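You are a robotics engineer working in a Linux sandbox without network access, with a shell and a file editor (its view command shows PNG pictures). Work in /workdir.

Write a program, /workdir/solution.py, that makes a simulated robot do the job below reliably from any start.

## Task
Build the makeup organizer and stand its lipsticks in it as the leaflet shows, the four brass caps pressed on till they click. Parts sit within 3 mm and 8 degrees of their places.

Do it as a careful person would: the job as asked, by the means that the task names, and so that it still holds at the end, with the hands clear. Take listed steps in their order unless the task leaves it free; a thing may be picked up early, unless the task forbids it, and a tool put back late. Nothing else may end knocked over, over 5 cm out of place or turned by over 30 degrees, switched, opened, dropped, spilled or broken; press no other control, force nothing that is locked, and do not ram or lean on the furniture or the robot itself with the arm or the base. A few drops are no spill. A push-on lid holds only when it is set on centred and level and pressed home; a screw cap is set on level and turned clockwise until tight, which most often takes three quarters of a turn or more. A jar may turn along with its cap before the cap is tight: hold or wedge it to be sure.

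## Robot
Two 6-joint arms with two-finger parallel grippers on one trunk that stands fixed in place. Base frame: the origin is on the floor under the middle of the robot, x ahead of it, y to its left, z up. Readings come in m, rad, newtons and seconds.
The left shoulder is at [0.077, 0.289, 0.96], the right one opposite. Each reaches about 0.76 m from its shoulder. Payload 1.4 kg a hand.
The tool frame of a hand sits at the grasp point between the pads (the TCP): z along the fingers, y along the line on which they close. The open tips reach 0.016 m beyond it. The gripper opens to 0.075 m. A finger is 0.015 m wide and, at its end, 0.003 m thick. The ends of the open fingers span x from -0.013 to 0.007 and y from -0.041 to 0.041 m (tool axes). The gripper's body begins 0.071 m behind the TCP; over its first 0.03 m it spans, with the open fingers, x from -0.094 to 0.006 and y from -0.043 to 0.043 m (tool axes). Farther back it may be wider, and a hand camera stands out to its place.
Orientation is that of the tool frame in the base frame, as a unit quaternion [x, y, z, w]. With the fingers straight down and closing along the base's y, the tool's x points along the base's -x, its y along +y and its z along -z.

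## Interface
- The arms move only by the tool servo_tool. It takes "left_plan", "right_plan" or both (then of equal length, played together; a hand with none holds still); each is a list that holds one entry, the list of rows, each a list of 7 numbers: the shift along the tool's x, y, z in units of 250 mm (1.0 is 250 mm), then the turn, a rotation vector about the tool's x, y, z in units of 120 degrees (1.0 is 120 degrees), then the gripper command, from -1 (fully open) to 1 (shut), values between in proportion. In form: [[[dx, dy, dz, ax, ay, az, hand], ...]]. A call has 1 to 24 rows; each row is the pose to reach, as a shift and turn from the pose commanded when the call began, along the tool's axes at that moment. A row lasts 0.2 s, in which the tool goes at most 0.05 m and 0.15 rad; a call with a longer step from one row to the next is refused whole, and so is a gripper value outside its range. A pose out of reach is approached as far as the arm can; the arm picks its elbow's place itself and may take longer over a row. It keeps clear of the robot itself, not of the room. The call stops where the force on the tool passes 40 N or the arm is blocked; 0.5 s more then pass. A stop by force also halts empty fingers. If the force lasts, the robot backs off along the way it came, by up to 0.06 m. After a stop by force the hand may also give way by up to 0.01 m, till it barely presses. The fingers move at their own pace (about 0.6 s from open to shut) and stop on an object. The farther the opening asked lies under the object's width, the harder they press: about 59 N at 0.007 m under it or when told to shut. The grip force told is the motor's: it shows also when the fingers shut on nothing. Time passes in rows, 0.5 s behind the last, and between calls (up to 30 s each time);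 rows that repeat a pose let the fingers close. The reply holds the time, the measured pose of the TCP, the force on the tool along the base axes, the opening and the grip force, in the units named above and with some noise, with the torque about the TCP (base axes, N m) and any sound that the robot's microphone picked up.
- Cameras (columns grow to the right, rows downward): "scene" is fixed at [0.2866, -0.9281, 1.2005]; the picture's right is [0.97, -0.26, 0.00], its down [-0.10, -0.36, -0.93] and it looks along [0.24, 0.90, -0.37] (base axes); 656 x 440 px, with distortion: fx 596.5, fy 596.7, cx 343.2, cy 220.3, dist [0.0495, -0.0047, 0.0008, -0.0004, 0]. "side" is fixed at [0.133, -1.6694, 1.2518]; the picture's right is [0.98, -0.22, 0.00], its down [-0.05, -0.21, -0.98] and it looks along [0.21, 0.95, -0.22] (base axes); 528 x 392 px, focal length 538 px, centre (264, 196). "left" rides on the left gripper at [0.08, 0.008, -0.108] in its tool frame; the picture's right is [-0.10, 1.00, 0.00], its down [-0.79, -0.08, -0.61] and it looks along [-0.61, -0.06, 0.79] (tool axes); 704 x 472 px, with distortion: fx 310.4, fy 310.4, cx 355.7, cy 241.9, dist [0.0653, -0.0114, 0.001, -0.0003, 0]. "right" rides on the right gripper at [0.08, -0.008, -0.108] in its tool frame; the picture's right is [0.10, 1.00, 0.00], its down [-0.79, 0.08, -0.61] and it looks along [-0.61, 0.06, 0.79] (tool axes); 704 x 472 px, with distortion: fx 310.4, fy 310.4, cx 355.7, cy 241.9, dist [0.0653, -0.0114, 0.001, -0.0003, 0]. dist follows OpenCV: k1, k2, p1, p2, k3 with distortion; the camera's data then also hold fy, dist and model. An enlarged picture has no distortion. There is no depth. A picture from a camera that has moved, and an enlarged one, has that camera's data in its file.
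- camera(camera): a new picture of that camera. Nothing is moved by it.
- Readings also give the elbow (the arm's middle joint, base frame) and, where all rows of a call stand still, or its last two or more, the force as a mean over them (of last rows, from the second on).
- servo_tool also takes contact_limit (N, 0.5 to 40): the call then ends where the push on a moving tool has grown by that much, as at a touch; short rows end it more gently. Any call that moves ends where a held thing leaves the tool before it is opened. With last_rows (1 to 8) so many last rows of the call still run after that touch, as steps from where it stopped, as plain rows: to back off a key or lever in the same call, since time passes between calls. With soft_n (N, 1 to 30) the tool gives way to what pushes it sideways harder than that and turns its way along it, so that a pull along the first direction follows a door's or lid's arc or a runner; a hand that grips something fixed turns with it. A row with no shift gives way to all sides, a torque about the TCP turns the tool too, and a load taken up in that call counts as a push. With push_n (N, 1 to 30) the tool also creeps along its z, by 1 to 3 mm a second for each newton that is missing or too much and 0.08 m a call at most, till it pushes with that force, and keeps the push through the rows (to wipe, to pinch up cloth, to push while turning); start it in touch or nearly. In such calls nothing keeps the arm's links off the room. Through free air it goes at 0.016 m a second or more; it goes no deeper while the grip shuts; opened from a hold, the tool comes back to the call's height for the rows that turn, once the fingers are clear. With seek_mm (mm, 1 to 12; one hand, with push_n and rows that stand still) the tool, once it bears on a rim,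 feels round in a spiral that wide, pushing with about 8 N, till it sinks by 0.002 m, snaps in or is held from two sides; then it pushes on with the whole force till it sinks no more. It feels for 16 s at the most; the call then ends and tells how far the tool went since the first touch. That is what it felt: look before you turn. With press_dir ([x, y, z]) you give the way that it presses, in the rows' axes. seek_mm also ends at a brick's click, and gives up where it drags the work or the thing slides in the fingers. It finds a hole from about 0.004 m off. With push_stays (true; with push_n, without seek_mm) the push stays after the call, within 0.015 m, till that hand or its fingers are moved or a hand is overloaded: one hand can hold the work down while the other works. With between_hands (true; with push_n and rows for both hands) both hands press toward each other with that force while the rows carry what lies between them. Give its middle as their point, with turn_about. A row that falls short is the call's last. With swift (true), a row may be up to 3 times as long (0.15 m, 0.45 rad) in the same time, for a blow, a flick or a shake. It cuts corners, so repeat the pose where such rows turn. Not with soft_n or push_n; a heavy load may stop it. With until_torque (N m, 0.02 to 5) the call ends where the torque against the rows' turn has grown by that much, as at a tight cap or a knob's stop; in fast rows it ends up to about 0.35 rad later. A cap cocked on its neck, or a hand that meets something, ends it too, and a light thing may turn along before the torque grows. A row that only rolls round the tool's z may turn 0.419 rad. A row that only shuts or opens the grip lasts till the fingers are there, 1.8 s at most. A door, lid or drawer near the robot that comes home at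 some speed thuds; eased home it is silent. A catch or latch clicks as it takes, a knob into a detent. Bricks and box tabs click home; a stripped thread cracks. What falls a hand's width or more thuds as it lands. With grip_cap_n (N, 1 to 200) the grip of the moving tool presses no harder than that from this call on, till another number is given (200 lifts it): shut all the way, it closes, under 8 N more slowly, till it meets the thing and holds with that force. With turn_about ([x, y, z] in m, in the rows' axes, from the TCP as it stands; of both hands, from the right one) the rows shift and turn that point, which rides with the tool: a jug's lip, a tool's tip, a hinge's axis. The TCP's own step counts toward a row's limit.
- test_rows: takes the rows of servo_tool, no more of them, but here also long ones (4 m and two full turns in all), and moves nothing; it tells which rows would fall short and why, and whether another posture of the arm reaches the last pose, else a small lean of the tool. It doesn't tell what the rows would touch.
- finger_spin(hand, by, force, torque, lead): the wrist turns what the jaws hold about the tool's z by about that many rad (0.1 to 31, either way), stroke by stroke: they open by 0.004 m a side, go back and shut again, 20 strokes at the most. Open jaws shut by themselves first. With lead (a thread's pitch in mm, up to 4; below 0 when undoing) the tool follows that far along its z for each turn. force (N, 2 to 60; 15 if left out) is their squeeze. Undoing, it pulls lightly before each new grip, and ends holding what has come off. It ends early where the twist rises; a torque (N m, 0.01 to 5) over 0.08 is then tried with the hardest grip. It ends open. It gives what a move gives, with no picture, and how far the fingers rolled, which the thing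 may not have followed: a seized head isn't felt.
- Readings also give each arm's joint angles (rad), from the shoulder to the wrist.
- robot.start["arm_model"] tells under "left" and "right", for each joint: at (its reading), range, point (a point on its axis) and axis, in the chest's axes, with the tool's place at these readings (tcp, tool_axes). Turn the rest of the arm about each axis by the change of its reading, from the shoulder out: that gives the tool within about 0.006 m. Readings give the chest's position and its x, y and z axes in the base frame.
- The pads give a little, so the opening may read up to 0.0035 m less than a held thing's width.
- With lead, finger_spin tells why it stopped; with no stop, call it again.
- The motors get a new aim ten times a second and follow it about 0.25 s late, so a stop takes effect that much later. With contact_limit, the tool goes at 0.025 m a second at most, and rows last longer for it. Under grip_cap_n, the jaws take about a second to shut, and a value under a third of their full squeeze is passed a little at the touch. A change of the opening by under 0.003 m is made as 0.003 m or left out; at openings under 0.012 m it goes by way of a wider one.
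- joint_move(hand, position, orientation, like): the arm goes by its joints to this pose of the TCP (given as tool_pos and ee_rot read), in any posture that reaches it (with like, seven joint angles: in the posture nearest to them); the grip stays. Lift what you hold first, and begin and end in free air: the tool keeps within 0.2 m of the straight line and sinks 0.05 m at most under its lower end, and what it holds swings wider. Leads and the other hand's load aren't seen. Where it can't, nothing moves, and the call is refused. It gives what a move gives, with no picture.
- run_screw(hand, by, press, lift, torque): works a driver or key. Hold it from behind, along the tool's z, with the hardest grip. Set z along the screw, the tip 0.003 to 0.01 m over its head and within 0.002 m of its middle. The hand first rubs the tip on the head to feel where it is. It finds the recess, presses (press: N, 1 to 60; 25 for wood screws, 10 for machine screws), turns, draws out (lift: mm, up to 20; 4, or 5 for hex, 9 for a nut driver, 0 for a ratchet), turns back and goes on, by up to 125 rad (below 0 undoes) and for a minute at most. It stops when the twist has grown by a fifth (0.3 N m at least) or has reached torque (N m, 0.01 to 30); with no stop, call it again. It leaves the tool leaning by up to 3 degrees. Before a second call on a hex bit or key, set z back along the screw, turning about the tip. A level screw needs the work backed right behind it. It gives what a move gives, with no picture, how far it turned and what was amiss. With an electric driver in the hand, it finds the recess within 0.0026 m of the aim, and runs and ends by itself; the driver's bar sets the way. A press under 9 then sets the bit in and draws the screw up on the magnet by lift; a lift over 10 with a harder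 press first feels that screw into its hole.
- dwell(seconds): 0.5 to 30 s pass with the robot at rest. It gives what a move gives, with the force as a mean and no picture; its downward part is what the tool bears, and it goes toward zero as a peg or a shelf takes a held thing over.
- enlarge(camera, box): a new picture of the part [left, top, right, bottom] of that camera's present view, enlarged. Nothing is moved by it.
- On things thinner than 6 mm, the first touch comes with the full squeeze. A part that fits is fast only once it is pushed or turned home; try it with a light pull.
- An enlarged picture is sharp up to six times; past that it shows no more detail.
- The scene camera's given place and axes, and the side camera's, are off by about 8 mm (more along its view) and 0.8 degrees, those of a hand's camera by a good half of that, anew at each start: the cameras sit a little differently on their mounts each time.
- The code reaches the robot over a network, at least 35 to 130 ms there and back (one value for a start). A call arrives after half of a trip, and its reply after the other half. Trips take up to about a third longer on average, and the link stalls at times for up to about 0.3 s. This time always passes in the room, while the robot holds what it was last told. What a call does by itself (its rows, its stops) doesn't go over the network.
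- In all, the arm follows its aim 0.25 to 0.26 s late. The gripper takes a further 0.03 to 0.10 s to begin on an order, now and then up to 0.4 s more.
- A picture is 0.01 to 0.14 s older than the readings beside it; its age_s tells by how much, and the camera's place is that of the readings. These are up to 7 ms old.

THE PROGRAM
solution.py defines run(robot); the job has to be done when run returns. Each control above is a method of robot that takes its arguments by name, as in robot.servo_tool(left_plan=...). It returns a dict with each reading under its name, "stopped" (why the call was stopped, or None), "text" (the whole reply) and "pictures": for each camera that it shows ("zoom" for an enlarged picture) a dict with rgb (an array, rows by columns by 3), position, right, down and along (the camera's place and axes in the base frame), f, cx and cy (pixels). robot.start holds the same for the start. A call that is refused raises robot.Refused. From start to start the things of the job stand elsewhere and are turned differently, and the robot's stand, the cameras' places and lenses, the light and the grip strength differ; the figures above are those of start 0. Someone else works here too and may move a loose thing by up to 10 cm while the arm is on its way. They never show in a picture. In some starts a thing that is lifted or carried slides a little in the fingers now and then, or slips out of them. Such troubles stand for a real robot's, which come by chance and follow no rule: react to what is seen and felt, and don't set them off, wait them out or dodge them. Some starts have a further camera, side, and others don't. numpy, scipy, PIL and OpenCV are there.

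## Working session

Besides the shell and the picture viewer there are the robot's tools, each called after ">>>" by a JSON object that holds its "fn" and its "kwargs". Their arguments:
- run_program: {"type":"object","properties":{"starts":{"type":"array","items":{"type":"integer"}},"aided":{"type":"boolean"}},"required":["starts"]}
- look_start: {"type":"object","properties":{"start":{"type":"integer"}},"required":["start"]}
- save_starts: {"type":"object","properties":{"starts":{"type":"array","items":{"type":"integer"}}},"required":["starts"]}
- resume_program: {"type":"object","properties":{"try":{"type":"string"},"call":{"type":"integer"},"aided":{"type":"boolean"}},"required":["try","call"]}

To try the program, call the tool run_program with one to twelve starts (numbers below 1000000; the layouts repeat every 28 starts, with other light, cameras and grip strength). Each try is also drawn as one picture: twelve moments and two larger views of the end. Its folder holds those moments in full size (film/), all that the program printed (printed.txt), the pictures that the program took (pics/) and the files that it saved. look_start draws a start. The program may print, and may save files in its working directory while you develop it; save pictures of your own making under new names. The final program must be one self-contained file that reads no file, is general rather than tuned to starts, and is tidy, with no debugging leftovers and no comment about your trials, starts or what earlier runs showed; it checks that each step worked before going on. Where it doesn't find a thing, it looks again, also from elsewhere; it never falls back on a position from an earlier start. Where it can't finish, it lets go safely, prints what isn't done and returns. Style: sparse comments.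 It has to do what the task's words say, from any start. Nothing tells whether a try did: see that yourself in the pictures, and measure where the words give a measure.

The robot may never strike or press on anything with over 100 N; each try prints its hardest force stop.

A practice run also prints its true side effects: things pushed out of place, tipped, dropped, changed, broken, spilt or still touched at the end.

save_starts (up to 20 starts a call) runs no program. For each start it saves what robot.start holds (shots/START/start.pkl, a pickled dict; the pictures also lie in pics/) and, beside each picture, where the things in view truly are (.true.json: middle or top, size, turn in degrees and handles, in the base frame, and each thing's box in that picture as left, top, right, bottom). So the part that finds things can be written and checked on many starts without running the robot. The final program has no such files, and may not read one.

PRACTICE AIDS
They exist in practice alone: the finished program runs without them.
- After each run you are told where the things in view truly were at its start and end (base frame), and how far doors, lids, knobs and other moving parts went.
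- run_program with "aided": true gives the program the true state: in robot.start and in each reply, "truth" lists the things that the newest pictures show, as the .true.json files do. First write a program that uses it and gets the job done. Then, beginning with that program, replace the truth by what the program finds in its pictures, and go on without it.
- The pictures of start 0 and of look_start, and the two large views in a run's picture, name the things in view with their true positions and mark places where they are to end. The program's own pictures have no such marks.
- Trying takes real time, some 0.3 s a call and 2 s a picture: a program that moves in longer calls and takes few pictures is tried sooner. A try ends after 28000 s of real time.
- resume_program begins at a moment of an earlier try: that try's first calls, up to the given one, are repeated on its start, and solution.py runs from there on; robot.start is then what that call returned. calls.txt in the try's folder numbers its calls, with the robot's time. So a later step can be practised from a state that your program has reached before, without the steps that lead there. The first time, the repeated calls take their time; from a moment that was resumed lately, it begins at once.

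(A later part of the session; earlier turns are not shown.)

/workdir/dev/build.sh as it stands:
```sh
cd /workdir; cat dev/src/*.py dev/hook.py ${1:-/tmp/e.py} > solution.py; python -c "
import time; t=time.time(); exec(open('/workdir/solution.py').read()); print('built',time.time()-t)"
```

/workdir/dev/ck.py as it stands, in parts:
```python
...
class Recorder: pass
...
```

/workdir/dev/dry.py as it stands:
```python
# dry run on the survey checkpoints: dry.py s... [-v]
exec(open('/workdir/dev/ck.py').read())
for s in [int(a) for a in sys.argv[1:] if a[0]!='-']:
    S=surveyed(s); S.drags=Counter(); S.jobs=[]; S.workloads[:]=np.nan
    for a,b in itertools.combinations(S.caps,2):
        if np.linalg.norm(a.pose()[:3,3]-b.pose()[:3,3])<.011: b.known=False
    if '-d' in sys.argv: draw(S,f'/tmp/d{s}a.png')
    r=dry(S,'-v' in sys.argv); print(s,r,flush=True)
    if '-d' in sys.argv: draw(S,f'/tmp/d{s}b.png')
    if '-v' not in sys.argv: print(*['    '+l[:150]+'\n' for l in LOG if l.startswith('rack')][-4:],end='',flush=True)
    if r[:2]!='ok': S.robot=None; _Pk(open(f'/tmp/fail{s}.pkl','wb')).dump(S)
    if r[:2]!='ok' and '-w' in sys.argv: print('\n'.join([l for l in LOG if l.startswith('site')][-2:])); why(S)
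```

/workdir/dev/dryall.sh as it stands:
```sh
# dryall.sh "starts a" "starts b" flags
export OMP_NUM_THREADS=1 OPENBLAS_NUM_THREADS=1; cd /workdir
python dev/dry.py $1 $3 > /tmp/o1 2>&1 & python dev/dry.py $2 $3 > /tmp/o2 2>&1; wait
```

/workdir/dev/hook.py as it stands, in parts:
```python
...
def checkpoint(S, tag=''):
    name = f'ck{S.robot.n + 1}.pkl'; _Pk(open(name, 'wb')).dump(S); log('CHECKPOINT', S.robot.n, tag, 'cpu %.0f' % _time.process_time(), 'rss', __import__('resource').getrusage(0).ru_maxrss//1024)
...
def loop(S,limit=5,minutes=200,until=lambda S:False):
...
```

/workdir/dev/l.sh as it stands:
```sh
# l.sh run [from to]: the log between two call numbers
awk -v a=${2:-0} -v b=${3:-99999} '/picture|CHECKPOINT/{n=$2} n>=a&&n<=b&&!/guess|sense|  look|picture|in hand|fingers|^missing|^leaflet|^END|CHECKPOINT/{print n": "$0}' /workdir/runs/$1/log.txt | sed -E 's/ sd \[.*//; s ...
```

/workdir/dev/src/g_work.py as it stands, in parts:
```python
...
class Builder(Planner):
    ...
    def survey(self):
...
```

```bash
cd /workdir; timeout 570 sh dev/dryall.sh "1 4 5 12 25 9" "10 22 7 8 15 16" "-w"; cat /tmp/o1 /tmp/o2 | cut -c1-200
```

```text
1 ok                                 moves 23 parks 2 drags 1 base 0.46 0.06 -90 rack 5 mm -32 deg worst 4.4 long divi  60s
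4 ok                                 moves 22 parks 1 drags 1 base 0.46 -0.00 -79 rack 25 mm -55 deg worst 5.2 long divi  62s
5 ok                                 moves 29 parks 7 drags 3 base 0.48 0.02 179 rack 32 mm -55 deg worst 4.9 long divi  89s
12 no room for the drawer             moves 7 parks 3 drags 1 base 0.54 0.14 -129 rack 0 mm 0 deg worst 2.1 wall left  35s
site: stay 128.4 best 38.2 ideal 37.8 left wall [0.54 0.14] -130 []
site: stay 34.6 best 34.6 ideal 34.6
    deck [0.77 0.35] left min 1.8 n 17 {'table': 10}
    deck seat left min 0.3 n 55 {'orange lipstick': 4, 'red lipstick': 4}
    deck [0.77 0.35] right min inf n 0 {}
    deck seat right min 2.0 n 12 {'orange lipstick': 3, 'red lipstick': 5, 'wall rack': 1}
25 ok                                 moves 26 parks 5 drags 1 base 0.42 0.04 -79 rack 16 mm -47 deg worst 5.2 long divi  84s
9 ok                                 moves 26 parks 4 drags 2 base 0.48 -0.02 169 rack 33 mm -51 deg worst 4.2 deck left  79s
    rack for cap now inf best 3.5 tried 3 of 498/894 right [ -6.99  45.38 -44.  ] skew -56 []
10 ok                                 moves 25 parks 4 drags 1 base 0.46 -0.02 -89 rack 16 mm -47 deg worst 4.3 long divi  61s
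22 no way to move the deck            moves 8 parks 4 drags 1 base 0.46 0.04 -90 rack 0 mm 0 deg worst 1.7 wall righ  70s
site: stay 28.5 best 28.5 ideal 28.5
site: stay 71.1 best 71.1 ideal 71.1
    deck [0.73 0.39] left min inf n 0 {}
    deck seat left min 0.2 n 94 {'drawer': 2}
    deck [0.73 0.39] right min inf n 0 {}
    deck seat right min 0.4 n 55 {'wall rack': 1}
7 no way to move the long divider    moves 16 parks 2 drags 2 base 0.46 0.12 -160 rack 43 mm -64 deg worst 3.8 cap right  63s
    rack for cap now inf best 4.0 tried 2 of 317/966 right [ 45.74  -8.23 -64.  ] skew -16 []
     rack for long divider now inf best 40.0 tried 0 of 0/423
site: stay 26.6 best 26.6 ideal 26.6
site: stay 64.0 best 64.0 ideal 64.0
    long divider [ 0.65 -0.11] left min inf n 89 {'wall rack': 83, 'mirror': 79, 'table': 78}
    long divider seat left min 0.3 n 41 {'deck': 11, 'wall': 3, 'drawer': 5}
    long divider [ 0.65 -0.11] right min inf n 1050 {'mirror': 1035, 'short divider': 314, 'wall rack': 456, 'table': 358, 'leaflet': 102}
    long divider seat right min 0.8 n 25 {'deck': 11, 'wall': 3, 'drawer': 5}
8 no way to move the long divider    moves 17 parks 3 drags 2 base 0.44 -0.08 179 rack 61 mm -56 deg worst 2.3 cap right  67s
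    rack for cap now inf best 3.3 tried 1 of 430/822 right [-10.32  74.86 -56.  ] skew -32 []
     rack for long divider now inf best 40.0 tried 0 of 0/315
site: stay 24.4 best 24.4 ideal 24.4
site: stay 59.5 best 59.5 ideal 59.5
    long divider [ 0.58 -0.21] left min inf n 0 {}
    long divider seat left min 0.7 n 29 {'deck': 11, 'wall': 3, 'drawer': 5}
    long divider [ 0.58 -0.21] right min inf n 1536 {'mirror': 1525, 'wall rack': 460, 'table': 340, 'deck': 183, 'drawer': 115, 'cap': 89, 'base': 95, 'wall': 100, 'short divider': 174}
    long divider seat right min 0.3 n 38 {'deck': 11, 'wall': 3, 'drawer': 5}
15 ok                                 moves 26 parks 5 drags 1 base 0.46 -0.04 -99 rack 16 mm -47 deg worst 3.6 long divi  76s
16 ok                                 moves 24 parks 4 drags 1 base 0.46 -0.02 -90 rack 0 mm -15 deg worst 3.8 long divi  68s
```

```bash
cd /workdir; cat > /tmp/e.py <<'E'
def run(robot):
    cv2.setNumThreads(1)
    robot=Recorder(robot); S=Builder(robot); S.survey(); checkpoint(S); loop(S,4,85)
E
sh dev/build.sh; rm -rf dev/src_029; cp -r dev/src dev/src_029; (export OMP_NUM_THREADS=1 OPENBLAS_NUM_THREADS=1; nohup python dev/dry.py 17 18 19 20 21 23 24 26 27 2 0 3 6 11 13 -w > /tmp/o3 2>&1 &)
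```

```text
built 0.8556821346282959
```

>>> {"fn": "run_program", "kwargs": {"starts": [0,1,3,4,5,6,9,10,11,13,14,15], "aided": true}}

```text
start 0: the program ran to its end; ended at 1435 s after 793 calls; force stops 0; side effects: none; picture: runs/029_start0/film.png
truly, at the start (base frame, m): organizer base middle [0.602, -0.023, 0.78], turned -78.0 degrees; bamboo wall panel middle [0.464, -0.219, 0.773], turned -83.0 degrees; bamboo wall panel middle [0.469, -0.264, 0.773], turned -83.0 degrees; bamboo wall panel middle [0.475, -0.309, 0.773], turned -83.0 degrees; organizer deck middle [0.642, 0.331, 0.755], turned -94.0 degrees; small pink drawer middle [0.47, 0.469, 0.763], turned -10.0 degrees; small pink drawer middle [0.457, 0.236, 0.763], turned 124.0 degrees; long divider middle [0.641, -0.252, 0.762], turned -3.0 degrees; short divider middle [0.48, -0.348, 0.762], turned -83.0 degrees; short divider middle [0.485, -0.388, 0.762], turned -83.0 degrees; framed mirror panel middle [0.681, -0.254, 0.8], turned -93.0 degrees; green brush cup middle [0.612, -0.446, 0.777], turned 54.0 degrees; red lipstick tube middle [0.451, 0.023, 0.778], turned -92.0 degrees; purple lipstick tube middle [0.43, 0.079, 0.778], turned 45.0 degrees; orange lipstick tube middle [0.459, -0.099, 0.778], turned -102.0 degrees; brass rod cap middle [0.411, -0.007, 0.747], turned -62.0 degrees
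truly, at the end (base frame, m): organizer base middle [0.425, -0.013, 0.78], turned -95.0 degrees; bamboo wall panel middle [0.426, -0.013, 0.776], turned -95.0 degrees; bamboo wall panel middle [0.434, 0.086, 0.776], turned -95.0 degrees; bamboo wall panel middle [0.416, -0.114, 0.776], turned -95.0 degrees; organizer deck middle [0.426, -0.014, 0.819], turned -95.0 degrees; small pink drawer middle [0.416, -0.062, 0.777], turned -95.0 degrees; small pink drawer middle [0.368, 0.043, 0.777], turned -95.0 degrees; long divider middle [0.415, 0.029, 0.829], turned -5.0 degrees; short divider middle [0.416, 0.043, 0.829], turned -95.0 degrees; short divider middle [0.414, 0.015, 0.829], turned -95.0 degrees; framed mirror panel middle [0.471, -0.019, 0.867], turned -95.0 degrees; green brush cup middle [0.41, -0.071, 0.849], turned 151.0 degrees; red lipstick tube middle [0.402, 0.058, 0.85], turned -160.0 degrees; purple lipstick tube middle [0.401, 0.03, 0.85], turned -157.0 degrees; orange lipstick tube middle [0.398, -0.001, 0.85], turned -17.0 degrees; brass rod cap middle [0.386, 0.112, 0.819], turned 157.0 degrees
TROUBLE the cap is not where it was
TROUBLE the drawer is not shut
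TROUBLE the right arm was stopped: out of reach
TROUBLE the right arm was stopped: out of reach
TROUBLE the right arm was stopped: out of reach
TROUBLE the left arm was stopped: out of reach
SKIP ['drawer']
not done: ['drawer']

start 1: the program ran to its end; ended at 1984 s after 1345 calls; force stops 0; side effects: none; picture: runs/029_start1/film.png
truly, at the start (base frame, m): organizer base middle [0.552, 0.17, 0.78], turned 4.0 degrees; bamboo wall panel middle [0.491, -0.121, 0.773], turned -88.0 degrees; bamboo wall panel middle [0.492, -0.166, 0.773], turned -88.0 degrees; bamboo wall panel middle [0.494, -0.211, 0.773], turned -88.0 degrees; organizer deck middle [0.612, 0.42, 0.755], turned -89.0 degrees; small pink drawer middle [0.44, 0.547, 0.763], turned 116.0 degrees; small pink drawer middle [0.42, 0.353, 0.763], turned -112.0 degrees; long divider middle [0.595, -0.128, 0.762], turned 1.0 degrees; short divider middle [0.495, -0.251, 0.762], turned -88.0 degrees; short divider middle [0.497, -0.291, 0.762], turned -88.0 degrees; framed mirror panel middle [0.635, -0.128, 0.8], turned -89.0 degrees; green brush cup middle [0.401, -0.368, 0.777], turned -6.0 degrees; red lipstick tube middle [0.333, 0.185, 0.778], turned 152.0 degrees; purple lipstick tube middle [0.761, -0.158, 0.778], turned 45.0 degrees; orange lipstick tube middle [0.47, -0.003, 0.778], turned 120.0 degrees; brass rod cap middle [0.547, 0.002, 0.747], turned 107.0 degrees
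truly, at the end (base frame, m): organizer base middle [0.47, 0.062, 0.78], turned -88.0 degrees; bamboo wall panel middle [0.47, 0.063, 0.776], turned -88.0 degrees; bamboo wall panel middle [0.468, 0.163, 0.776], turned -88.0 degrees; bamboo wall panel middle [0.473, -0.037, 0.776], turned -88.0 degrees; organizer deck middle [0.47, 0.063, 0.819], turned -88.0 degrees; small pink drawer middle [0.466, 0.012, 0.777], turned -88.0 degrees; small pink drawer middle [0.462, 0.112, 0.777], turned -88.0 degrees; long divider middle [0.454, 0.105, 0.829], turned 1.0 degrees; short divider middle [0.455, 0.09, 0.829], turned -89.0 degrees; short divider middle [0.454, 0.119, 0.829], turned -89.0 degrees; framed mirror panel middle [0.72, -0.207, 0.757], turned -104.0 degrees; green brush cup middle [0.459, 0.006, 0.849], turned -46.0 degrees; red lipstick tube middle [0.44, 0.134, 0.85], turned -70.0 degrees; purple lipstick tube middle [0.812, -0.168, 0.75], turned 64.0 degrees; orange lipstick tube middle [0.512, -0.404, 0.778], turned 119.0 degrees; brass rod cap middle [0.517, 0.186, 0.819], turned 49.0 degrees
TROUBLE the left arm was stopped: stopped in row 4 (left hand): the held thing left the tool; the commanded pose is now the measured one
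TROUBLE the drawer is not shut
TROUBLE the mirror did not go in
TROUBLE the mirror did not go in
TROUBLE the mirror did not go in
TROUBLE the mirror did not go in
TROUBLE the mirror did not go in
SKIP ['mirror']
TROUBLE a part is not to be found
TROUBLE a part is not to be found
TROUBLE a part is not to be found
TROUBLE a part is not to be found
SKIP ['purple lipstick', 'orange lipstick']
not done: ['mirror', 'purple lipstick', 'orange lipstick']

start 3: the program ran to its end; ended at 1640 s after 970 calls; force stops 0; side effects: none; picture: runs/029_start3/film.png
truly, at the start (base frame, m): organizer base middle [0.613, 0.073, 0.78], turned 91.0 degrees; bamboo wall panel middle [0.537, -0.136, 0.773], turned -93.0 degrees; bamboo wall panel middle [0.535, -0.181, 0.773], turned -93.0 degrees; bamboo wall panel middle [0.532, -0.226, 0.773], turned -93.0 degrees; organizer deck middle [0.655, 0.446, 0.755], turned -111.0 degrees; small pink drawer middle [0.414, 0.497, 0.763], turned 114.0 degrees; small pink drawer middle [0.426, 0.343, 0.763], turned -72.0 degrees; long divider middle [0.647, -0.203, 0.762], turned -6.0 degrees; short divider middle [0.53, -0.266, 0.762], turned -93.0 degrees; short divider middle [0.527, -0.306, 0.762], turned -93.0 degrees; framed mirror panel middle [0.686, -0.207, 0.8], turned -96.0 degrees; green brush cup middle [0.553, -0.417, 0.777], turned -126.0 degrees; red lipstick tube middle [0.416, 0.011, 0.778], turned -129.0 degrees; purple lipstick tube middle [0.5, -0.077, 0.778], turned 142.0 degrees; orange lipstick tube middle [0.376, 0.068, 0.778], turned 128.0 degrees; brass rod cap middle [0.429, 0.202, 0.747], turned 149.0 degrees
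truly, at the end (base frame, m): organizer base middle [0.482, 0.012, 0.78], turned 155.0 degrees; bamboo wall panel middle [0.574, -0.03, 0.776], turned -25.0 degrees; bamboo wall panel middle [0.483, 0.012, 0.776], turned -25.0 degrees; bamboo wall panel middle [0.392, 0.054, 0.776], turned -25.0 degrees; organizer deck middle [0.483, 0.012, 0.819], turned 155.0 degrees; small pink drawer middle [0.415, 0.499, 0.763], turned 113.0 degrees; small pink drawer middle [0.426, 0.343, 0.763], turned -72.0 degrees; long divider middle [0.527, 0.008, 0.829], turned -115.0 degrees; short divider middle [0.514, 0.014, 0.829], turned -20.0 degrees; short divider middle [0.54, 0.002, 0.829], turned -24.0 degrees; framed mirror panel middle [0.465, -0.03, 0.867], turned 156.0 degrees; green brush cup middle [0.436, 0.048, 0.849], turned -63.0 degrees; red lipstick tube middle [0.558, 0.009, 0.85], turned 144.0 degrees; purple lipstick tube middle [0.531, 0.021, 0.85], turned 97.0 degrees; orange lipstick tube middle [0.505, 0.034, 0.85], turned 31.0 degrees; brass rod cap middle [0.392, 0.109, 0.819], turned 108.0 degrees
TROUBLE the base is not where it was
TROUBLE the base is not where it was
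TROUBLE the base is not where it was
TROUBLE the base is not where it was
TROUBLE the base is not where it was
TROUBLE the base is not where it was
SKIP ['drawer', 'drawer']
TROUBLE no way to move the short divider
TROUBLE no way to move the short divider
TROUBLE no way to move the short divider
TROUBLE no way to move the short divider
SKIP ['short divider']
TROUBLE no way to move the short divider
TROUBLE no way to move the short divider
TROUBLE no way to move the short divider
TROUBLE no way to move the short divider
SKIP ['short divider']
TROUBLE no way to move the short divider
TROUBLE no way to move the short divider
TROUBLE no way to move the short divider
TROUBLE no way to move the short divider
SKIP ['short divider']
TROUBLE the red lipstick has moved
not done: ['drawer', 'drawer', 'short divider']

start 4: the program ran to its end; ended at 1375 s after 787 calls; force stops 0; side effects: none; picture: runs/029_start4/film.png
truly, at the start (base frame, m): organizer base middle [0.575, -0.045, 0.78], turned -179.0 degrees; bamboo wall panel middle [0.48, -0.28, 0.773], turned -98.0 degrees; bamboo wall panel middle [0.474, -0.324, 0.773], turned -98.0 degrees; bamboo wall panel middle [0.468, -0.369, 0.773], turned -98.0 degrees; organizer deck middle [0.647, 0.326, 0.755], turned -87.0 degrees; small pink drawer middle [0.473, 0.416, 0.763], turned 69.0 degrees; small pink drawer middle [0.477, 0.216, 0.763], turned -107.0 degrees; long divider middle [0.655, -0.296, 0.762], turned 5.0 degrees; short divider middle [0.463, -0.409, 0.762], turned -98.0 degrees; short divider middle [0.458, -0.448, 0.762], turned -98.0 degrees; framed mirror panel middle [0.695, -0.292, 0.8], turned -85.0 degrees; green brush cup middle [0.761, -0.457, 0.777], turned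 18.0 degrees; red lipstick tube middle [0.496, -0.185, 0.778], turned -178.0 degrees; purple lipstick tube middle [0.38, -0.415, 0.778], turned -145.0 degrees; orange lipstick tube middle [0.575, 0.087, 0.778], turned 148.0 degrees; brass rod cap middle [0.559, -0.231, 0.747], turned 141.0 degrees
truly, at the end (base frame, m): organizer base middle [0.498, -0.028, 0.78], turned -6.0 degrees; bamboo wall panel middle [0.598, -0.04, 0.776], turned -6.0 degrees; bamboo wall panel middle [0.498, -0.029, 0.776], turned -7.0 degrees; bamboo wall panel middle [0.398, -0.017, 0.776], turned -6.0 degrees; organizer deck middle [0.498, -0.028, 0.819], turned -6.0 degrees; small pink drawer middle [0.543, -0.068, 0.777], turned -9.0 degrees; small pink drawer middle [0.447, -0.028, 0.777], turned -6.0 degrees; long divider middle [0.455, -0.038, 0.829], turned -95.0 degrees; short divider middle [0.44, -0.037, 0.829], turned -6.0 degrees; short divider middle [0.469, -0.039, 0.829], turned -6.0 degrees; framed mirror panel middle [0.502, 0.017, 0.867], turned -6.0 degrees; green brush cup middle [0.555, -0.047, 0.849], turned -172.0 degrees; red lipstick tube middle [0.423, -0.049, 0.85], turned 114.0 degrees; purple lipstick tube middle [0.452, -0.053, 0.85], turned -11.0 degrees; orange lipstick tube middle [0.481, -0.054, 0.85], turned 157.0 degrees; brass rod cap middle [0.625, 0.008, 0.819], turned -104.0 degrees
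TROUBLE the drawer is not shut
TROUBLE the base is not where it was
not done: []

start 5: the program ran to its end; ended at 3649 s after 2791 calls; force stops 0; side effects: mo cross is still touched; picture: runs/029_start5/film.png
truly, at the start (base frame, m): organizer base middle [0.602, 0.145, 0.78], turned -75.0 degrees; bamboo wall panel middle [0.52, -0.098, 0.773], turned -80.0 degrees; bamboo wall panel middle [0.528, -0.142, 0.773], turned -80.0 degrees; bamboo wall panel middle [0.535, -0.187, 0.773], turned -80.0 degrees; organizer deck middle [0.711, 0.55, 0.755], turned -176.0 degrees; small pink drawer middle [0.426, 0.543, 0.763], turned -134.0 degrees; small pink drawer middle [0.462, 0.397, 0.763], turned -99.0 degrees; long divider middle [0.674, -0.09, 0.762], turned -9.0 degrees; short divider middle [0.542, -0.226, 0.762], turned -80.0 degrees; short divider middle [0.549, -0.265, 0.762], turned -80.0 degrees; framed mirror panel middle [0.714, -0.096, 0.8], turned -99.0 degrees; green brush cup middle [0.683, -0.258, 0.777], turned -153.0 degrees; red lipstick tube middle [0.395, 0.023, 0.778], turned 150.0 degrees; purple lipstick tube middle [0.466, 0.096, 0.778], turned 103.0 degrees; orange lipstick tube middle [0.467, 0.171, 0.778], turned 75.0 degrees; brass rod cap middle [0.391, -0.232, 0.747], turned -91.0 degrees
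truly, at the end (base frame, m): organizer base middle [0.495, 0.01, 0.78], turned -179.0 degrees; bamboo wall panel middle [0.495, 0.01, 0.776], turned -179.0 degrees; bamboo wall panel middle [0.395, 0.009, 0.776], turned -179.0 degrees; bamboo wall panel middle [0.596, 0.011, 0.776], turned -179.0 degrees; organizer deck middle [0.496, 0.01, 0.819], turned -179.0 degrees; small pink drawer middle [0.445, 0.02, 0.777], turned -179.0 degrees; small pink drawer middle [0.545, 0.015, 0.777], turned -179.0 degrees; long divider middle [0.535, 0.019, 0.829], turned -115.0 degrees; short divider middle [0.557, 0.024, 0.863], turned 1.0 degrees; short divider middle [0.522, 0.025, 0.829], turned -24.0 degrees; framed mirror panel middle [0.73, -0.167, 0.8], turned -159.0 degrees; green brush cup middle [0.438, 0.021, 0.849], turned -89.0 degrees; red lipstick tube middle [0.431, -0.337, 0.778], turned 179.0 degrees; purple lipstick tube middle [0.418, -0.159, 0.778], turned 22.0 degrees; orange lipstick tube middle [0.447, 0.311, 0.778], turned 62.0 degrees; brass rod cap middle [0.374, -0.042, 0.819], turned 1.0 degrees
TROUBLE the wall did not go in
TROUBLE the base is not where it was
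TROUBLE the base is not where it was
TROUBLE the fingers missed the long divider
TROUBLE the short divider did not go in
TROUBLE the short divider did not go in
TROUBLE the short divider did not go in
TROUBLE the short divider did not go in
TROUBLE the short divider did not go in
TROUBLE the short divider did not go in
SKIP ['short divider', 'short divider']
TROUBLE the short divider did not go in
TROUBLE the short divider did not go in
TROUBLE the short divider did not go in
TROUBLE the short divider did not go in
not done: ['short divider', 'short divider', 'mirror', 'red lipstick', 'purple lipstick', 'orange lipstick']

start 6: the program ran to its end; ended at 665 s after 370 calls; force stops 0; side effects: none; picture: runs/029_start6/film.png
truly, at the start (base frame, m): organizer base middle [0.639, -0.079, 0.78], turned -94.0 degrees; bamboo wall panel middle [0.482, -0.265, 0.773], turned -72.0 degrees; bamboo wall panel middle [0.496, -0.308, 0.773], turned -72.0 degrees; bamboo wall panel middle [0.509, -0.35, 0.773], turned -72.0 degrees; organizer deck middle [0.644, 0.308, 0.755], turned 74.0 degrees; small pink drawer middle [0.45, 0.25, 0.763], turned 26.0 degrees; small pink drawer middle [0.471, -0.018, 0.763], turned -116.0 degrees; long divider middle [0.726, -0.404, 0.762], turned -17.0 degrees; short divider middle [0.522, -0.388, 0.762], turned -72.0 degrees; short divider middle [0.534, -0.426, 0.762], turned -72.0 degrees; framed mirror panel middle [0.764, -0.416, 0.8], turned -107.0 degrees; green brush cup middle [0.718, -0.542, 0.777], turned -164.0 degrees; red lipstick tube middle [0.509, -0.188, 0.778], turned 49.0 degrees; purple lipstick tube middle [0.426, -0.155, 0.778], turned -170.0 degrees; orange lipstick tube middle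 [0.754, -0.164, 0.778], turned 51.0 degrees; brass rod cap middle [0.499, -0.523, 0.747], turned -30.0 degrees
truly, at the end (base frame, m): organizer base middle [0.513, -0.058, 0.78], turned -96.0 degrees; bamboo wall panel middle [0.524, 0.041, 0.776], turned -96.0 degrees; bamboo wall panel middle [0.514, -0.059, 0.776], turned -96.0 degrees; bamboo wall panel middle [0.502, -0.158, 0.776], turned -96.0 degrees; organizer deck middle [0.629, 0.27, 0.755], turned 59.0 degrees; small pink drawer middle [0.45, 0.25, 0.763], turned 26.0 degrees; small pink drawer middle [0.497, 0.462, 0.763], turned -3.0 degrees; long divider middle [0.726, -0.404, 0.762], turned -17.0 degrees; short divider middle [0.521, -0.387, 0.762], turned -72.0 degrees; short divider middle [0.534, -0.426, 0.762], turned -72.0 degrees; framed mirror panel middle [0.764, -0.416, 0.8], turned -107.0 degrees; green brush cup middle [0.718, -0.542, 0.777], turned -164.0 degrees; red lipstick tube middle [0.638, -0.313, 0.778], turned -26.0 degrees; purple lipstick tube middle [0.437, -0.434, 0.778], turned 146.0 degrees; orange lipstick tube middle [0.754, -0.164, 0.778], turned 51.0 degrees; brass rod cap middle [0.499, -0.523, 0.747], turned -30.0 degrees
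TROUBLE the base is not where it was
TROUBLE the base is not where it was
TROUBLE the left arm was stopped: stopped in row 5 (left hand): the held thing left the tool; the commanded pose is now the measured one
TROUBLE the base is not where it was
TROUBLE the base is not where it was
SKIP ['deck']
not done: ['deck', 'cap', 'cap', 'cap', 'cap', 'drawer', 'drawer', 'long divider', 'short divider', 'short divider', 'cup', 'mirror', 'red lipstick', 'purple lipstick', 'orange lipstick']

start 9: the program ran to its end; ended at 567 s after 310 calls; force stops 0; side effects: none; picture: runs/029_start9/film.png
truly, at the start (base frame, m): organizer base middle [0.579, 0.026, 0.78], turned 99.0 degrees; bamboo wall panel middle [0.533, -0.205, 0.773], turned -99.0 degrees; bamboo wall panel middle [0.526, -0.25, 0.773], turned -99.0 degrees; bamboo wall panel middle [0.519, -0.294, 0.773], turned -99.0 degrees; organizer deck middle [0.631, 0.357, 0.755], turned 98.0 degrees; small pink drawer middle [0.435, 0.412, 0.763], turned -82.0 degrees; small pink drawer middle [0.416, 0.253, 0.763], turned -93.0 degrees; long divider middle [0.636, -0.212, 0.762], turned 9.0 degrees; short divider middle [0.512, -0.334, 0.762], turned -99.0 degrees; short divider middle [0.506, -0.373, 0.762], turned -99.0 degrees; framed mirror panel middle [0.676, -0.206, 0.8], turned -81.0 degrees; green brush cup middle [0.79, -0.252, 0.777], turned 45.0 degrees; red lipstick tube middle [0.402, -0.115, 0.778], turned -175.0 degrees; purple lipstick tube middle [0.398, 0.112, 0.778], turned -122.0 degrees; orange lipstick tube middle [0.396, 0.061, 0.778], turned -154.0 degrees; brass rod cap middle [0.413, -0.202, 0.747], turned 50.0 degrees
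truly, at the end (base frame, m): organizer base middle [0.494, -0.048, 0.78], turned 158.0 degrees; bamboo wall panel middle [0.495, -0.048, 0.776], turned -22.0 degrees; bamboo wall panel middle [0.588, -0.085, 0.776], turned -22.0 degrees; bamboo wall panel middle [0.402, -0.011, 0.776], turned -22.0 degrees; organizer deck middle [0.644, 0.299, 0.755], turned 150.0 degrees; small pink drawer middle [0.435, 0.412, 0.763], turned -82.0 degrees; small pink drawer middle [0.416, 0.253, 0.763], turned -93.0 degrees; long divider middle [0.636, -0.212, 0.762], turned 9.0 degrees; short divider middle [0.512, -0.334, 0.762], turned -99.0 degrees; short divider middle [0.506, -0.374, 0.762], turned -99.0 degrees; framed mirror panel middle [0.676, -0.206, 0.8], turned -81.0 degrees; green brush cup middle [0.79, -0.252, 0.777], turned 45.0 degrees; red lipstick tube middle [0.402, -0.115, 0.778], turned -175.0 degrees; purple lipstick tube middle [0.398, 0.112, 0.778], turned -122.0 degrees; orange lipstick tube middle [0.438, 0.555, 0.778], turned -34.0 degrees; brass rod cap middle [0.413, -0.202, 0.747], turned 50.0 degrees
TROUBLE the base is not where it was
TROUBLE the base is not where it was
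TROUBLE the base is not where it was
TROUBLE the base is not where it was
SKIP ['deck']
not done: ['deck', 'cap', 'cap', 'cap', 'cap', 'drawer', 'drawer', 'long divider', 'short divider', 'short divider', 'cup', 'mirror', 'red lipstick', 'purple lipstick', 'orange lipstick']

start 10: the program ran to its end; ended at 1255 s after 768 calls; force stops 0; side effects: none; picture: runs/029_start10/film.png
truly, at the start (base frame, m): organizer base middle [0.609, -0.045, 0.78], turned -102.0 degrees; bamboo wall panel middle [0.484, -0.245, 0.773], turned -101.0 degrees; bamboo wall panel middle [0.476, -0.289, 0.773], turned -101.0 degrees; bamboo wall panel middle [0.467, -0.333, 0.773], turned -101.0 degrees; organizer deck middle [0.62, 0.255, 0.755], turned -90.0 degrees; small pink drawer middle [0.455, 0.452, 0.763], turned -115.0 degrees; small pink drawer middle [0.456, 0.225, 0.763], turned 101.0 degrees; long divider middle [0.632, -0.327, 0.762], turned 18.0 degrees; short divider middle [0.459, -0.373, 0.762], turned -101.0 degrees; short divider middle [0.451, -0.412, 0.762], turned -101.0 degrees; framed mirror panel middle [0.67, -0.315, 0.8], turned -72.0 degrees; green brush cup middle [0.573, -0.597, 0.777], turned 5.0 degrees; red lipstick tube middle [0.474, -0.113, 0.778], turned -59.0 degrees; purple lipstick tube middle [0.376, -0.281, 0.778], turned 35.0 degrees; orange lipstick tube middle [0.368, -0.023, 0.778], turned -81.0 degrees; brass rod cap middle [0.37, -0.172, 0.747], turned 13.0 degrees
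truly, at the end (base frame, m): organizer base middle [0.495, -0.048, 0.78], turned -105.0 degrees; bamboo wall panel middle [0.469, -0.145, 0.776], turned -105.0 degrees; bamboo wall panel middle [0.496, -0.048, 0.776], turned -105.0 degrees; bamboo wall panel middle [0.522, 0.048, 0.776], turned -105.0 degrees; organizer deck middle [0.496, -0.049, 0.819], turned -105.0 degrees; small pink drawer middle [0.504, 0.003, 0.777], turned -105.0 degrees; small pink drawer middle [0.478, -0.094, 0.777], turned -105.0 degrees; long divider middle [0.493, -0.005, 0.829], turned 165.0 degrees; short divider middle [0.497, 0.009, 0.829], turned -105.0 degrees; short divider middle [0.49, -0.019, 0.829], turned -105.0 degrees; framed mirror panel middle [0.54, -0.062, 0.867], turned -105.0 degrees; green brush cup middle [0.47, -0.102, 0.849], turned 4.0 degrees; red lipstick tube middle [0.487, 0.026, 0.85], turned -59.0 degrees; purple lipstick tube middle [0.48, -0.002, 0.85], turned -17.0 degrees; orange lipstick tube middle [0.474, -0.029, 0.85], turned -69.0 degrees; brass rod cap middle [0.576, 0.056, 0.819], turned 27.0 degrees
TROUBLE the drawer is not shut
not done: []

start 11: the program ran to its end; ended at 1484 s after 869 calls; force stops 0; side effects: none; picture: runs/029_start11/film.png
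truly, at the start (base frame, m): organizer base middle [0.514, 0.247, 0.78], turned -83.0 degrees; bamboo wall panel middle [0.412, 0.032, 0.773], turned -124.0 degrees; bamboo wall panel middle [0.387, -0.005, 0.773], turned -124.0 degrees; bamboo wall panel middle [0.362, -0.043, 0.773], turned -124.0 degrees; organizer deck middle [0.518, 0.558, 0.755], turned -89.0 degrees; small pink drawer middle [0.329, 0.718, 0.763], turned 154.0 degrees; small pink drawer middle [0.347, 0.462, 0.763], turned -76.0 degrees; long divider middle [0.505, -0.026, 0.762], turned -1.0 degrees; short divider middle [0.34, -0.076, 0.762], turned -124.0 degrees; short divider middle [0.317, -0.109, 0.762], turned -124.0 degrees; framed mirror panel middle [0.545, -0.027, 0.8], turned -91.0 degrees; green brush cup middle [0.517, -0.187, 0.777], turned 166.0 degrees; red lipstick tube middle [0.309, 0.243, 0.778], turned 20.0 degrees; purple lipstick tube middle [0.361, 0.246, 0.778], turned 14.0 degrees; orange lipstick tube middle [0.274, 0.329, 0.778], turned 102.0 degrees; brass rod cap middle [0.649, 0.021, 0.747], turned -50.0 degrees
truly, at the end (base frame, m): organizer base middle [0.488, 0.241, 0.78], turned -72.0 degrees; bamboo wall panel middle [0.488, 0.241, 0.776], turned -72.0 degrees; bamboo wall panel middle [0.457, 0.336, 0.776], turned -72.0 degrees; bamboo wall panel middle [0.519, 0.145, 0.776], turned -72.0 degrees; organizer deck middle [0.488, 0.241, 0.819], turned -72.0 degrees; small pink drawer middle [0.467, 0.286, 0.777], turned -71.0 degrees; small pink drawer middle [0.499, 0.192, 0.777], turned -72.0 degrees; long divider middle [0.462, 0.277, 0.829], turned 18.0 degrees; short divider middle [0.466, 0.264, 0.829], turned -72.0 degrees; short divider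 middle [0.458, 0.291, 0.829], turned -72.0 degrees; framed mirror panel middle [0.532, 0.256, 0.867], turned -72.0 degrees; green brush cup middle [0.495, 0.183, 0.849], turned -111.0 degrees; red lipstick tube middle [0.44, 0.301, 0.85], turned 161.0 degrees; purple lipstick tube middle [0.446, 0.274, 0.85], turned -23.0 degrees; orange lipstick tube middle [0.458, 0.246, 0.85], turned -43.0 degrees; brass rod cap middle [0.403, 0.341, 0.819], turned 54.0 degrees
TROUBLE the fingers missed the cap
not done: []

start 13: the program ran to its end; ended at 2222 s after 1168 calls; force stops 0; side effects: none; picture: runs/029_start13/film.png
truly, at the start (base frame, m): organizer base middle [0.562, 0.01, 0.78], turned 80.0 degrees; bamboo wall panel middle [0.424, -0.268, 0.773], turned -79.0 degrees; bamboo wall panel middle [0.433, -0.312, 0.773], turned -79.0 degrees; bamboo wall panel middle [0.442, -0.356, 0.773], turned -79.0 degrees; organizer deck middle [0.57, 0.357, 0.755], turned -100.0 degrees; small pink drawer middle [0.302, 0.359, 0.763], turned -175.0 degrees; small pink drawer middle [0.288, 0.086, 0.763], turned -100.0 degrees; long divider middle [0.619, -0.288, 0.762], turned -3.0 degrees; short divider middle [0.45, -0.396, 0.762], turned -79.0 degrees; short divider middle [0.458, -0.435, 0.762], turned -79.0 degrees; framed mirror panel middle [0.659, -0.29, 0.8], turned -93.0 degrees; green brush cup middle [0.323, -0.381, 0.777], turned 69.0 degrees; red lipstick tube middle [0.531, -0.213, 0.778], turned 144.0 degrees; purple lipstick tube middle [0.442, 0.124, 0.778], turned 154.0 degrees; orange lipstick tube middle [0.34, -0.046, 0.778], turned -179.0 degrees; brass rod cap middle [0.246, -0.017, 0.747], turned -1.0 degrees
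truly, at the end (base frame, m): organizer base middle [0.419, -0.063, 0.78], turned 163.0 degrees; bamboo wall panel middle [0.515, -0.091, 0.776], turned -17.0 degrees; bamboo wall panel middle [0.42, -0.063, 0.776], turned -17.0 degrees; bamboo wall panel middle [0.324, -0.034, 0.776], turned -17.0 degrees; organizer deck middle [0.419, -0.063, 0.819], turned 164.0 degrees; small pink drawer middle [0.3, 0.354, 0.763], turned -176.0 degrees; small pink drawer middle [0.404, 0.52, 0.763], turned 89.0 degrees; long divider middle [0.628, -0.263, 0.762], turned -44.0 degrees; short divider middle [0.484, -0.067, 0.813], turned -175.0 degrees; short divider middle [0.446, -0.056, 0.829], turned -14.0 degrees; framed mirror panel middle [0.407, -0.107, 0.867], turned 163.0 degrees; green brush cup middle [0.367, -0.035, 0.849], turned -108.0 degrees; red lipstick tube middle [0.495, -0.057, 0.853], turned 162.0 degrees; purple lipstick tube middle [0.459, -0.044, 0.851], turned 76.0 degrees; orange lipstick tube middle [0.436, -0.041, 0.851], turned 34.0 degrees; brass rod cap middle [0.246, -0.017, 0.747], turned -1.0 degrees
TROUBLE the cap is not where it was
TROUBLE the wall is not where it was
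TROUBLE the wall is not where it was
TROUBLE a part is not to be found
TROUBLE a part is not to be found
TROUBLE a part is not to be found
TROUBLE a part is not to be found
SKIP ['cap', 'cap', 'cap', 'cap']
TROUBLE the base is not where it was
TROUBLE the base is not where it was
TROUBLE the base is not where it was
TROUBLE the base is not where it was
SKIP ['drawer', 'drawer']
TROUBLE the long divider is not where it was
TROUBLE the long divider is not where it was
TROUBLE the long divider is not where it was
TROUBLE the long divider is not where it was
SKIP ['long divider']
TROUBLE the short divider is not where it was
TROUBLE the short divider is not where it was
TROUBLE the mirror has moved
TROUBLE the orange lipstick is not where it was
TROUBLE the orange lipstick is not where it was
TROUBLE the purple lipstick is not where it was
TROUBLE the purple lipstick is not where it was
TROUBLE the purple lipstick is not where it was
TROUBLE the purple lipstick is not where it was
SKIP ['red lipstick', 'purple lipstick', 'orange lipstick']
not done: ['cap', 'cap', 'cap', 'cap', 'drawer', 'drawer', 'long divider', 'red lipstick', 'purple lipstick', 'orange lipstick']

start 14: the program ran to its end; ended at 1389 s after 853 calls; force stops 0; side effects: none; picture: runs/029_start14/film.png
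truly, at the start (base frame, m): organizer base middle [0.502, -0.073, 0.78], turned -7.0 degrees; bamboo wall panel middle [0.446, -0.25, 0.773], turned -97.0 degrees; bamboo wall panel middle [0.441, -0.295, 0.773], turned -97.0 degrees; bamboo wall panel middle [0.436, -0.339, 0.773], turned -97.0 degrees; organizer deck middle [0.668, 0.411, 0.755], turned -38.0 degrees; small pink drawer middle [0.425, 0.413, 0.763], turned 13.0 degrees; small pink drawer middle [0.416, 0.23, 0.763], turned -73.0 degrees; long divider middle [0.565, -0.231, 0.762], turned -11.0 degrees; short divider middle [0.431, -0.379, 0.762], turned -97.0 degrees; short divider middle [0.426, -0.419, 0.762], turned -97.0 degrees; framed mirror panel middle [0.604, -0.239, 0.8], turned -101.0 degrees; green brush cup middle [0.688, -0.343, 0.777], turned -115.0 degrees; red lipstick tube middle [0.62, 0.105, 0.778], turned -145.0 degrees; purple lipstick tube middle [0.315, 0.156, 0.778], turned -11.0 degrees; orange lipstick tube middle [0.391, 0.059, 0.778], turned -93.0 degrees; brass rod cap middle [0.535, -0.36, 0.747], turned -176.0 degrees
truly, at the end (base frame, m): organizer base middle [0.444, 0.007, 0.78], turned -86.0 degrees; bamboo wall panel middle [0.452, -0.093, 0.776], turned -86.0 degrees; bamboo wall panel middle [0.444, 0.007, 0.776], turned -86.0 degrees; bamboo wall panel middle [0.436, 0.107, 0.776], turned -86.0 degrees; organizer deck middle [0.444, 0.007, 0.819], turned -86.0 degrees; small pink drawer middle [0.44, -0.043, 0.777], turned -86.0 degrees; small pink drawer middle [0.433, 0.056, 0.777], turned -86.0 degrees; long divider middle [0.427, 0.048, 0.829], turned 4.0 degrees; short divider middle [0.428, 0.034, 0.829], turned -86.0 degrees; short divider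 middle [0.426, 0.062, 0.829], turned -85.0 degrees; framed mirror panel middle [0.49, 0.01, 0.867], turned -86.0 degrees; green brush cup middle [0.437, -0.051, 0.849], turned -48.0 degrees; red lipstick tube middle [0.411, 0.078, 0.85], turned 173.0 degrees; purple lipstick tube middle [0.414, 0.048, 0.85], turned 63.0 degrees; orange lipstick tube middle [0.415, 0.018, 0.85], turned 37.0 degrees; brass rod cap middle [0.503, -0.111, 0.819], turned -128.0 degrees
not done: []

start 15: the program ran to its end; ended at 1584 s after 1025 calls; force stops 0; side effects: none; picture: runs/029_start15/film.png
truly, at the start (base frame, m): organizer base middle [0.605, -0.048, 0.78], turned -84.0 degrees; bamboo wall panel middle [0.478, -0.27, 0.773], turned -101.0 degrees; bamboo wall panel middle [0.469, -0.314, 0.773], turned -101.0 degrees; bamboo wall panel middle [0.461, -0.358, 0.773], turned -101.0 degrees; organizer deck middle [0.624, 0.295, 0.755], turned -95.0 degrees; small pink drawer middle [0.417, 0.398, 0.763], turned -130.0 degrees; small pink drawer middle [0.423, 0.158, 0.763], turned -85.0 degrees; long divider middle [0.615, -0.329, 0.762], turned 11.0 degrees; short divider middle [0.453, -0.398, 0.762], turned -101.0 degrees; short divider middle [0.445, -0.437, 0.762], turned -101.0 degrees; framed mirror panel middle [0.654, -0.322, 0.8], turned -79.0 degrees; green brush cup middle [0.751, -0.362, 0.777], turned -44.0 degrees; red lipstick tube middle [0.445, 0.021, 0.778], turned -44.0 degrees; purple lipstick tube middle [0.586, -0.444, 0.778], turned -41.0 degrees; orange lipstick tube middle [0.466, -0.047, 0.778], turned -102.0 degrees; brass rod cap middle [0.713, -0.205, 0.747], turned -20.0 degrees
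truly, at the end (base frame, m): organizer base middle [0.477, -0.063, 0.78], turned -96.0 degrees; bamboo wall panel middle [0.466, -0.162, 0.776], turned -96.0 degrees; bamboo wall panel middle [0.476, -0.062, 0.776], turned -96.0 degrees; bamboo wall panel middle [0.487, 0.037, 0.776], turned -96.0 degrees; organizer deck middle [0.477, -0.063, 0.819], turned -96.0 degrees; small pink drawer middle [0.462, -0.111, 0.777], turned -97.0 degrees; small pink drawer middle [0.47, -0.011, 0.777], turned -97.0 degrees; long divider middle [0.467, -0.021, 0.829], turned 174.0 degrees; short divider middle [0.468, -0.006, 0.829], turned -96.0 degrees; short divider middle [0.465, -0.035, 0.829], turned -93.0 degrees; framed mirror panel middle [0.522, -0.068, 0.867], turned -95.0 degrees; green brush cup middle [0.46, -0.119, 0.849], turned -65.0 degrees; red lipstick tube middle [0.455, 0.012, 0.85], turned -63.0 degrees; purple lipstick tube middle [0.451, -0.02, 0.85], turned 30.0 degrees; orange lipstick tube middle [0.45, -0.049, 0.85], turned 53.0 degrees; brass rod cap middle [0.539, 0.053, 0.819], turned 18.0 degrees
not done: []
```

```bash
cd /workdir; cut -c1-170 /tmp/o3; ls runs/029_start6 | grep -v "^o\|^ck\|^snap" ; cat dev/moves.py; sh dev/l.sh 029_start6 | grep -v drive | tail -50
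```

```text
17 ok                                 moves 26 parks 5 drags 1 base 0.46 -0.06 -89 rack 19 mm -39 deg worst 4.0 long divi  270s
18 ok                                 moves 23 parks 2 drags 1 base 0.44 0.02 -99 rack 10 mm -31 deg worst 2.9 long divi  179s
19 ok                                 moves 25 parks 4 drags 1 base 0.46 0.04 -80 rack 10 mm -71 deg worst 5.9 long divi  166s
20 ok                                 moves 26 parks 5 drags 1 base 0.46 -0.04 -99 rack 19 mm -55 deg worst 6.8 long divi  184s
21 ok                                 moves 24 parks 3 drags 1 base 0.44 0.00 0 rack 16 mm 47 deg worst 4.6 long divi  120s
23 ok                                 moves 24 parks 3 drags 1 base 0.46 0.06 -80 rack 32 mm -71 deg worst 6.3 long divi  85s
24 ok                                 moves 24 parks 3 drags 1 base 0.46 -0.02 -90 rack 14 mm -39 deg worst 4.8 long divi  155s
26 ok                                 moves 24 parks 3 drags 1 base 0.46 0.04 -80 rack 2 mm -23 deg worst 4.0 long divi  82s
27 ok                                 moves 25 parks 4 drags 1 base 0.46 -0.08 -99 rack 0 mm 0 deg worst 2.6 long divi  95s
2 no way to move the cap             moves 8 parks 0 drags 1 base 0.48 0.06 -179 rack 0 mm 0 deg worst 3.6 wall left  35s
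    rack for cap now inf best 40.0 tried 0 of 0/326
site: stay 30.3 best 30.3 ideal 30.3
site: stay 67.9 best 67.9 ideal 67.9
    cap [0.71 0.03] left min inf n 32 {'deck': 32, 'base': 32, 'table': 32, 'wall': 28, 'cap': 13}
    cap seat left min 0.8 n 53 {'deck': 16, 'wall': 7, 'base': 1}
    cap [0.71 0.03] right min inf n 11 {'cap': 8, 'wall rack': 8, 'deck': 11, 'base': 8, 'table': 11, 'wall': 4}
    cap seat right min 3.8 n 61 {'deck': 59, 'wall': 27, 'base': 12, 'wall rack': 4}
0 ok                                 moves 26 parks 5 drags 1 base 0.46 -0.04 -90 rack 14 mm -39 deg worst 4.3 long divi  97s
3 ok                                 moves 24 parks 3 drags 1 base 0.48 0.06 170 rack 14 mm -39 deg worst 4.9 long divi  107s
    rack for wall now 8.5 best 7.5 tried 9 of 630/661
6 ok                                 moves 26 parks 5 drags 1 base 0.46 -0.04 -90 rack 14 mm -55 deg worst 5.6 long divi  94s
11 ok                                 moves 22 parks 3 drags 1 base 0.50 0.24 -70 rack 0 mm 0 deg worst 5.3 cap right  56s
13 ok                                 moves 25 parks 4 drags 1 base 0.44 0.02 160 rack 5 mm -31 deg worst 3.7 long divi  109s
calls.txt
film
film.png
log.txt
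pics
printed.txt
solution.py
tape.pkl
# prints how the true poses changed over a run: moves.py run [from to] [name]
import sys,pickle,numpy as np
def truths(run):
    f=open(f'/workdir/runs/{run}/tape.pkl','rb'); T=[]
    while True:
        try: n,k,r=pickle.load(f)
        except EOFError: break
        if isinstance(r,dict): r.pop('pictures'); T.append((n,k,r))
    last=int(open(f'/workdir/runs/{run}/calls.txt').read().strip().split('\n')[-1].split()[0])
    return [(last-len(T)+1+i,*t) for i,t in enumerate(T)]
if __name__=='__main__':
    run=sys.argv[1]; a,b=(int(sys.argv[2]),int(sys.argv[3])) if len(sys.argv)>3 else (0,9999); name=sys.argv[4] if len(sys.argv)>4 else ''
    known={}
    for i,n,k,r in truths(run):
        out=[]
        for t in r.get('truth',[]):
            L=known.setdefault(t['name'],[]); v=np.r_[t['centre'],t['yaw'],t['tilt']]
            if not any(abs(v-u)[:3].max()<.0015 and abs(v-u)[3:].max()<2 for u in L):
                L.append(v)
                if name in t['name']: out.append('%s %d %d %d y%d t%d'%(t['name'].replace('bamboo ','').replace('organizer ','').replace('small pink ','')[:12],*(v[:3]*1000),*v[3:]))
        if out and a<=i<=b and i: print(i,' | '.join(out))
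189: plan wall right row 5 tilt 20 skew 0 0 cost 0.2 0.4 0.6 seat []
193: took wall miss 0.7 gap 6.9 56.9
200: watch [-0.0 -2.4 41.3 -0.1 -0.0 0.0]
202: watch [-1.8 -3.8 15.3 -2.6 -0.0 0.1]
203: scene [-1.9 -4.2 16.1 -2.4 0.0 0.2 ]
203: passed 2 [ 5.7 0.6 1.0 -0. -3.0 -0.0]
203: passed 0 [-1.1 0.4 2.2 0.0 -2.9 -0.0]
203: passed 2 [-0.9 -0.7 0.3 -0.1 -1.4 0.1 ]
203: passed 2 [-0.9 -0.7 0.3 -0.1 -1.4 0.1 ]
203: passed 2 [-0.5 -0.9 0.0 -0.1 -0.2 0.0]
214: placed wall [ 0.5 0.2 0.2 -0.1 -0.0 0.0]
214: plan wall right row 7 tilt 35 skew 0 0 cost 0.4 0.8 1.2 seat []
218: took wall miss 1.0 gap 6.9 57.6
226: watch [ 0.3 -1.5 43.3 -0.0 0.3 0. ]
228: watch [-3.2 -5.4 18.0 -2.9 0.2 0.1]
229: scene [-3.2 -6.0 18.7 -2.7 0.3 0.2]
231: watch [-1.8 -5.3 15.9 -2.7 0.0 0.1]
232: scene [-1.8 -5.8 16.2 -2.8 0.1 0.1]
232: passed 2 [ 4.9 -0.0 1.3 -0.1 -2.8 0.0]
232: passed 0 [-1.8 1.4 1.4 0.1 -3.0 -0.2]
232: passed 2 [-2.5 1.6 1.0 -0.2 -1.2 -0.1]
232: passed 2 [-1.7 0.6 0.8 -0.2 -0.2 0.0]
232: passed 2 [-1.6 1.4 -0.4 -0.1 -0.0 0. ]
244: placed wall [ 0.4 0.5 -0.3 0.0 -0.1 0.3]
244: plan deck left row 17 tilt 42 skew 0 0 cost 0.5 0.6 5.9 park [0.6 0.3 ] 60 []
250: took deck miss 0.8 gap 6.6 56.9
259: watch [ 1.7 -0.9 32.1 -0.2 -0.3 0.2]
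259: passed 2 [ 0.1 -0.1 -0.2 -0.3 0.0 -0.0]
267: placed deck [-1.1 0.3 0.1 0.0 0.0 -0.2]
267: plan deck left row 31 tilt 54 skew 0 0 cost 0.9 1.2 2.1 seat []
269: refit drawer
271: took deck miss 0.8 gap 3.6 57.2
283: TROUBLE the base is not where it was
290: TROUBLE the base is not where it was
297: watch [ 1.1 1.6 39.7 -0.3 0.0 0.0]
297: caught 2 [ 1.5 -5.1 3.9 -1.3 -0.4 0.0]
306: placed deck [ 1.0 -2.5 0.2 -0.1 0.0 -0.3]
306: plan deck left row 30 tilt 51 skew 0 0 cost 0.9 1.3 2.2 seat []
310: took deck miss 1.1 gap 3.6 56.5
320: EVENT 321 582.0 stopped in row 5 (left hand): the held thing left the tool; the commanded pose is now the measured one | None
320: TROUBLE the left arm was stopped: stopped in row 5 (left hand): the held thing left the tool; the commanded pose is now the measured one
326: refit drawer
330: plan deck left row 32 tilt 57 skew 0 0 cost 1.1 1.2 2.3 seat []
334: took deck miss 1.2 gap 3.6 57.0
345: TROUBLE the base is not where it was
352: TROUBLE the base is not where it was
359: watch [-0.9 1.2 40.0 0.9 0.7 -0.0]
359: passed 2 [ 0.2 -2.4 0.3 -0.5 -0.0 0. ]
369: placed deck [-1.9 -2.8 -0.1 -0.0 0.1 -0.3]
369: SKIP ['deck']
```

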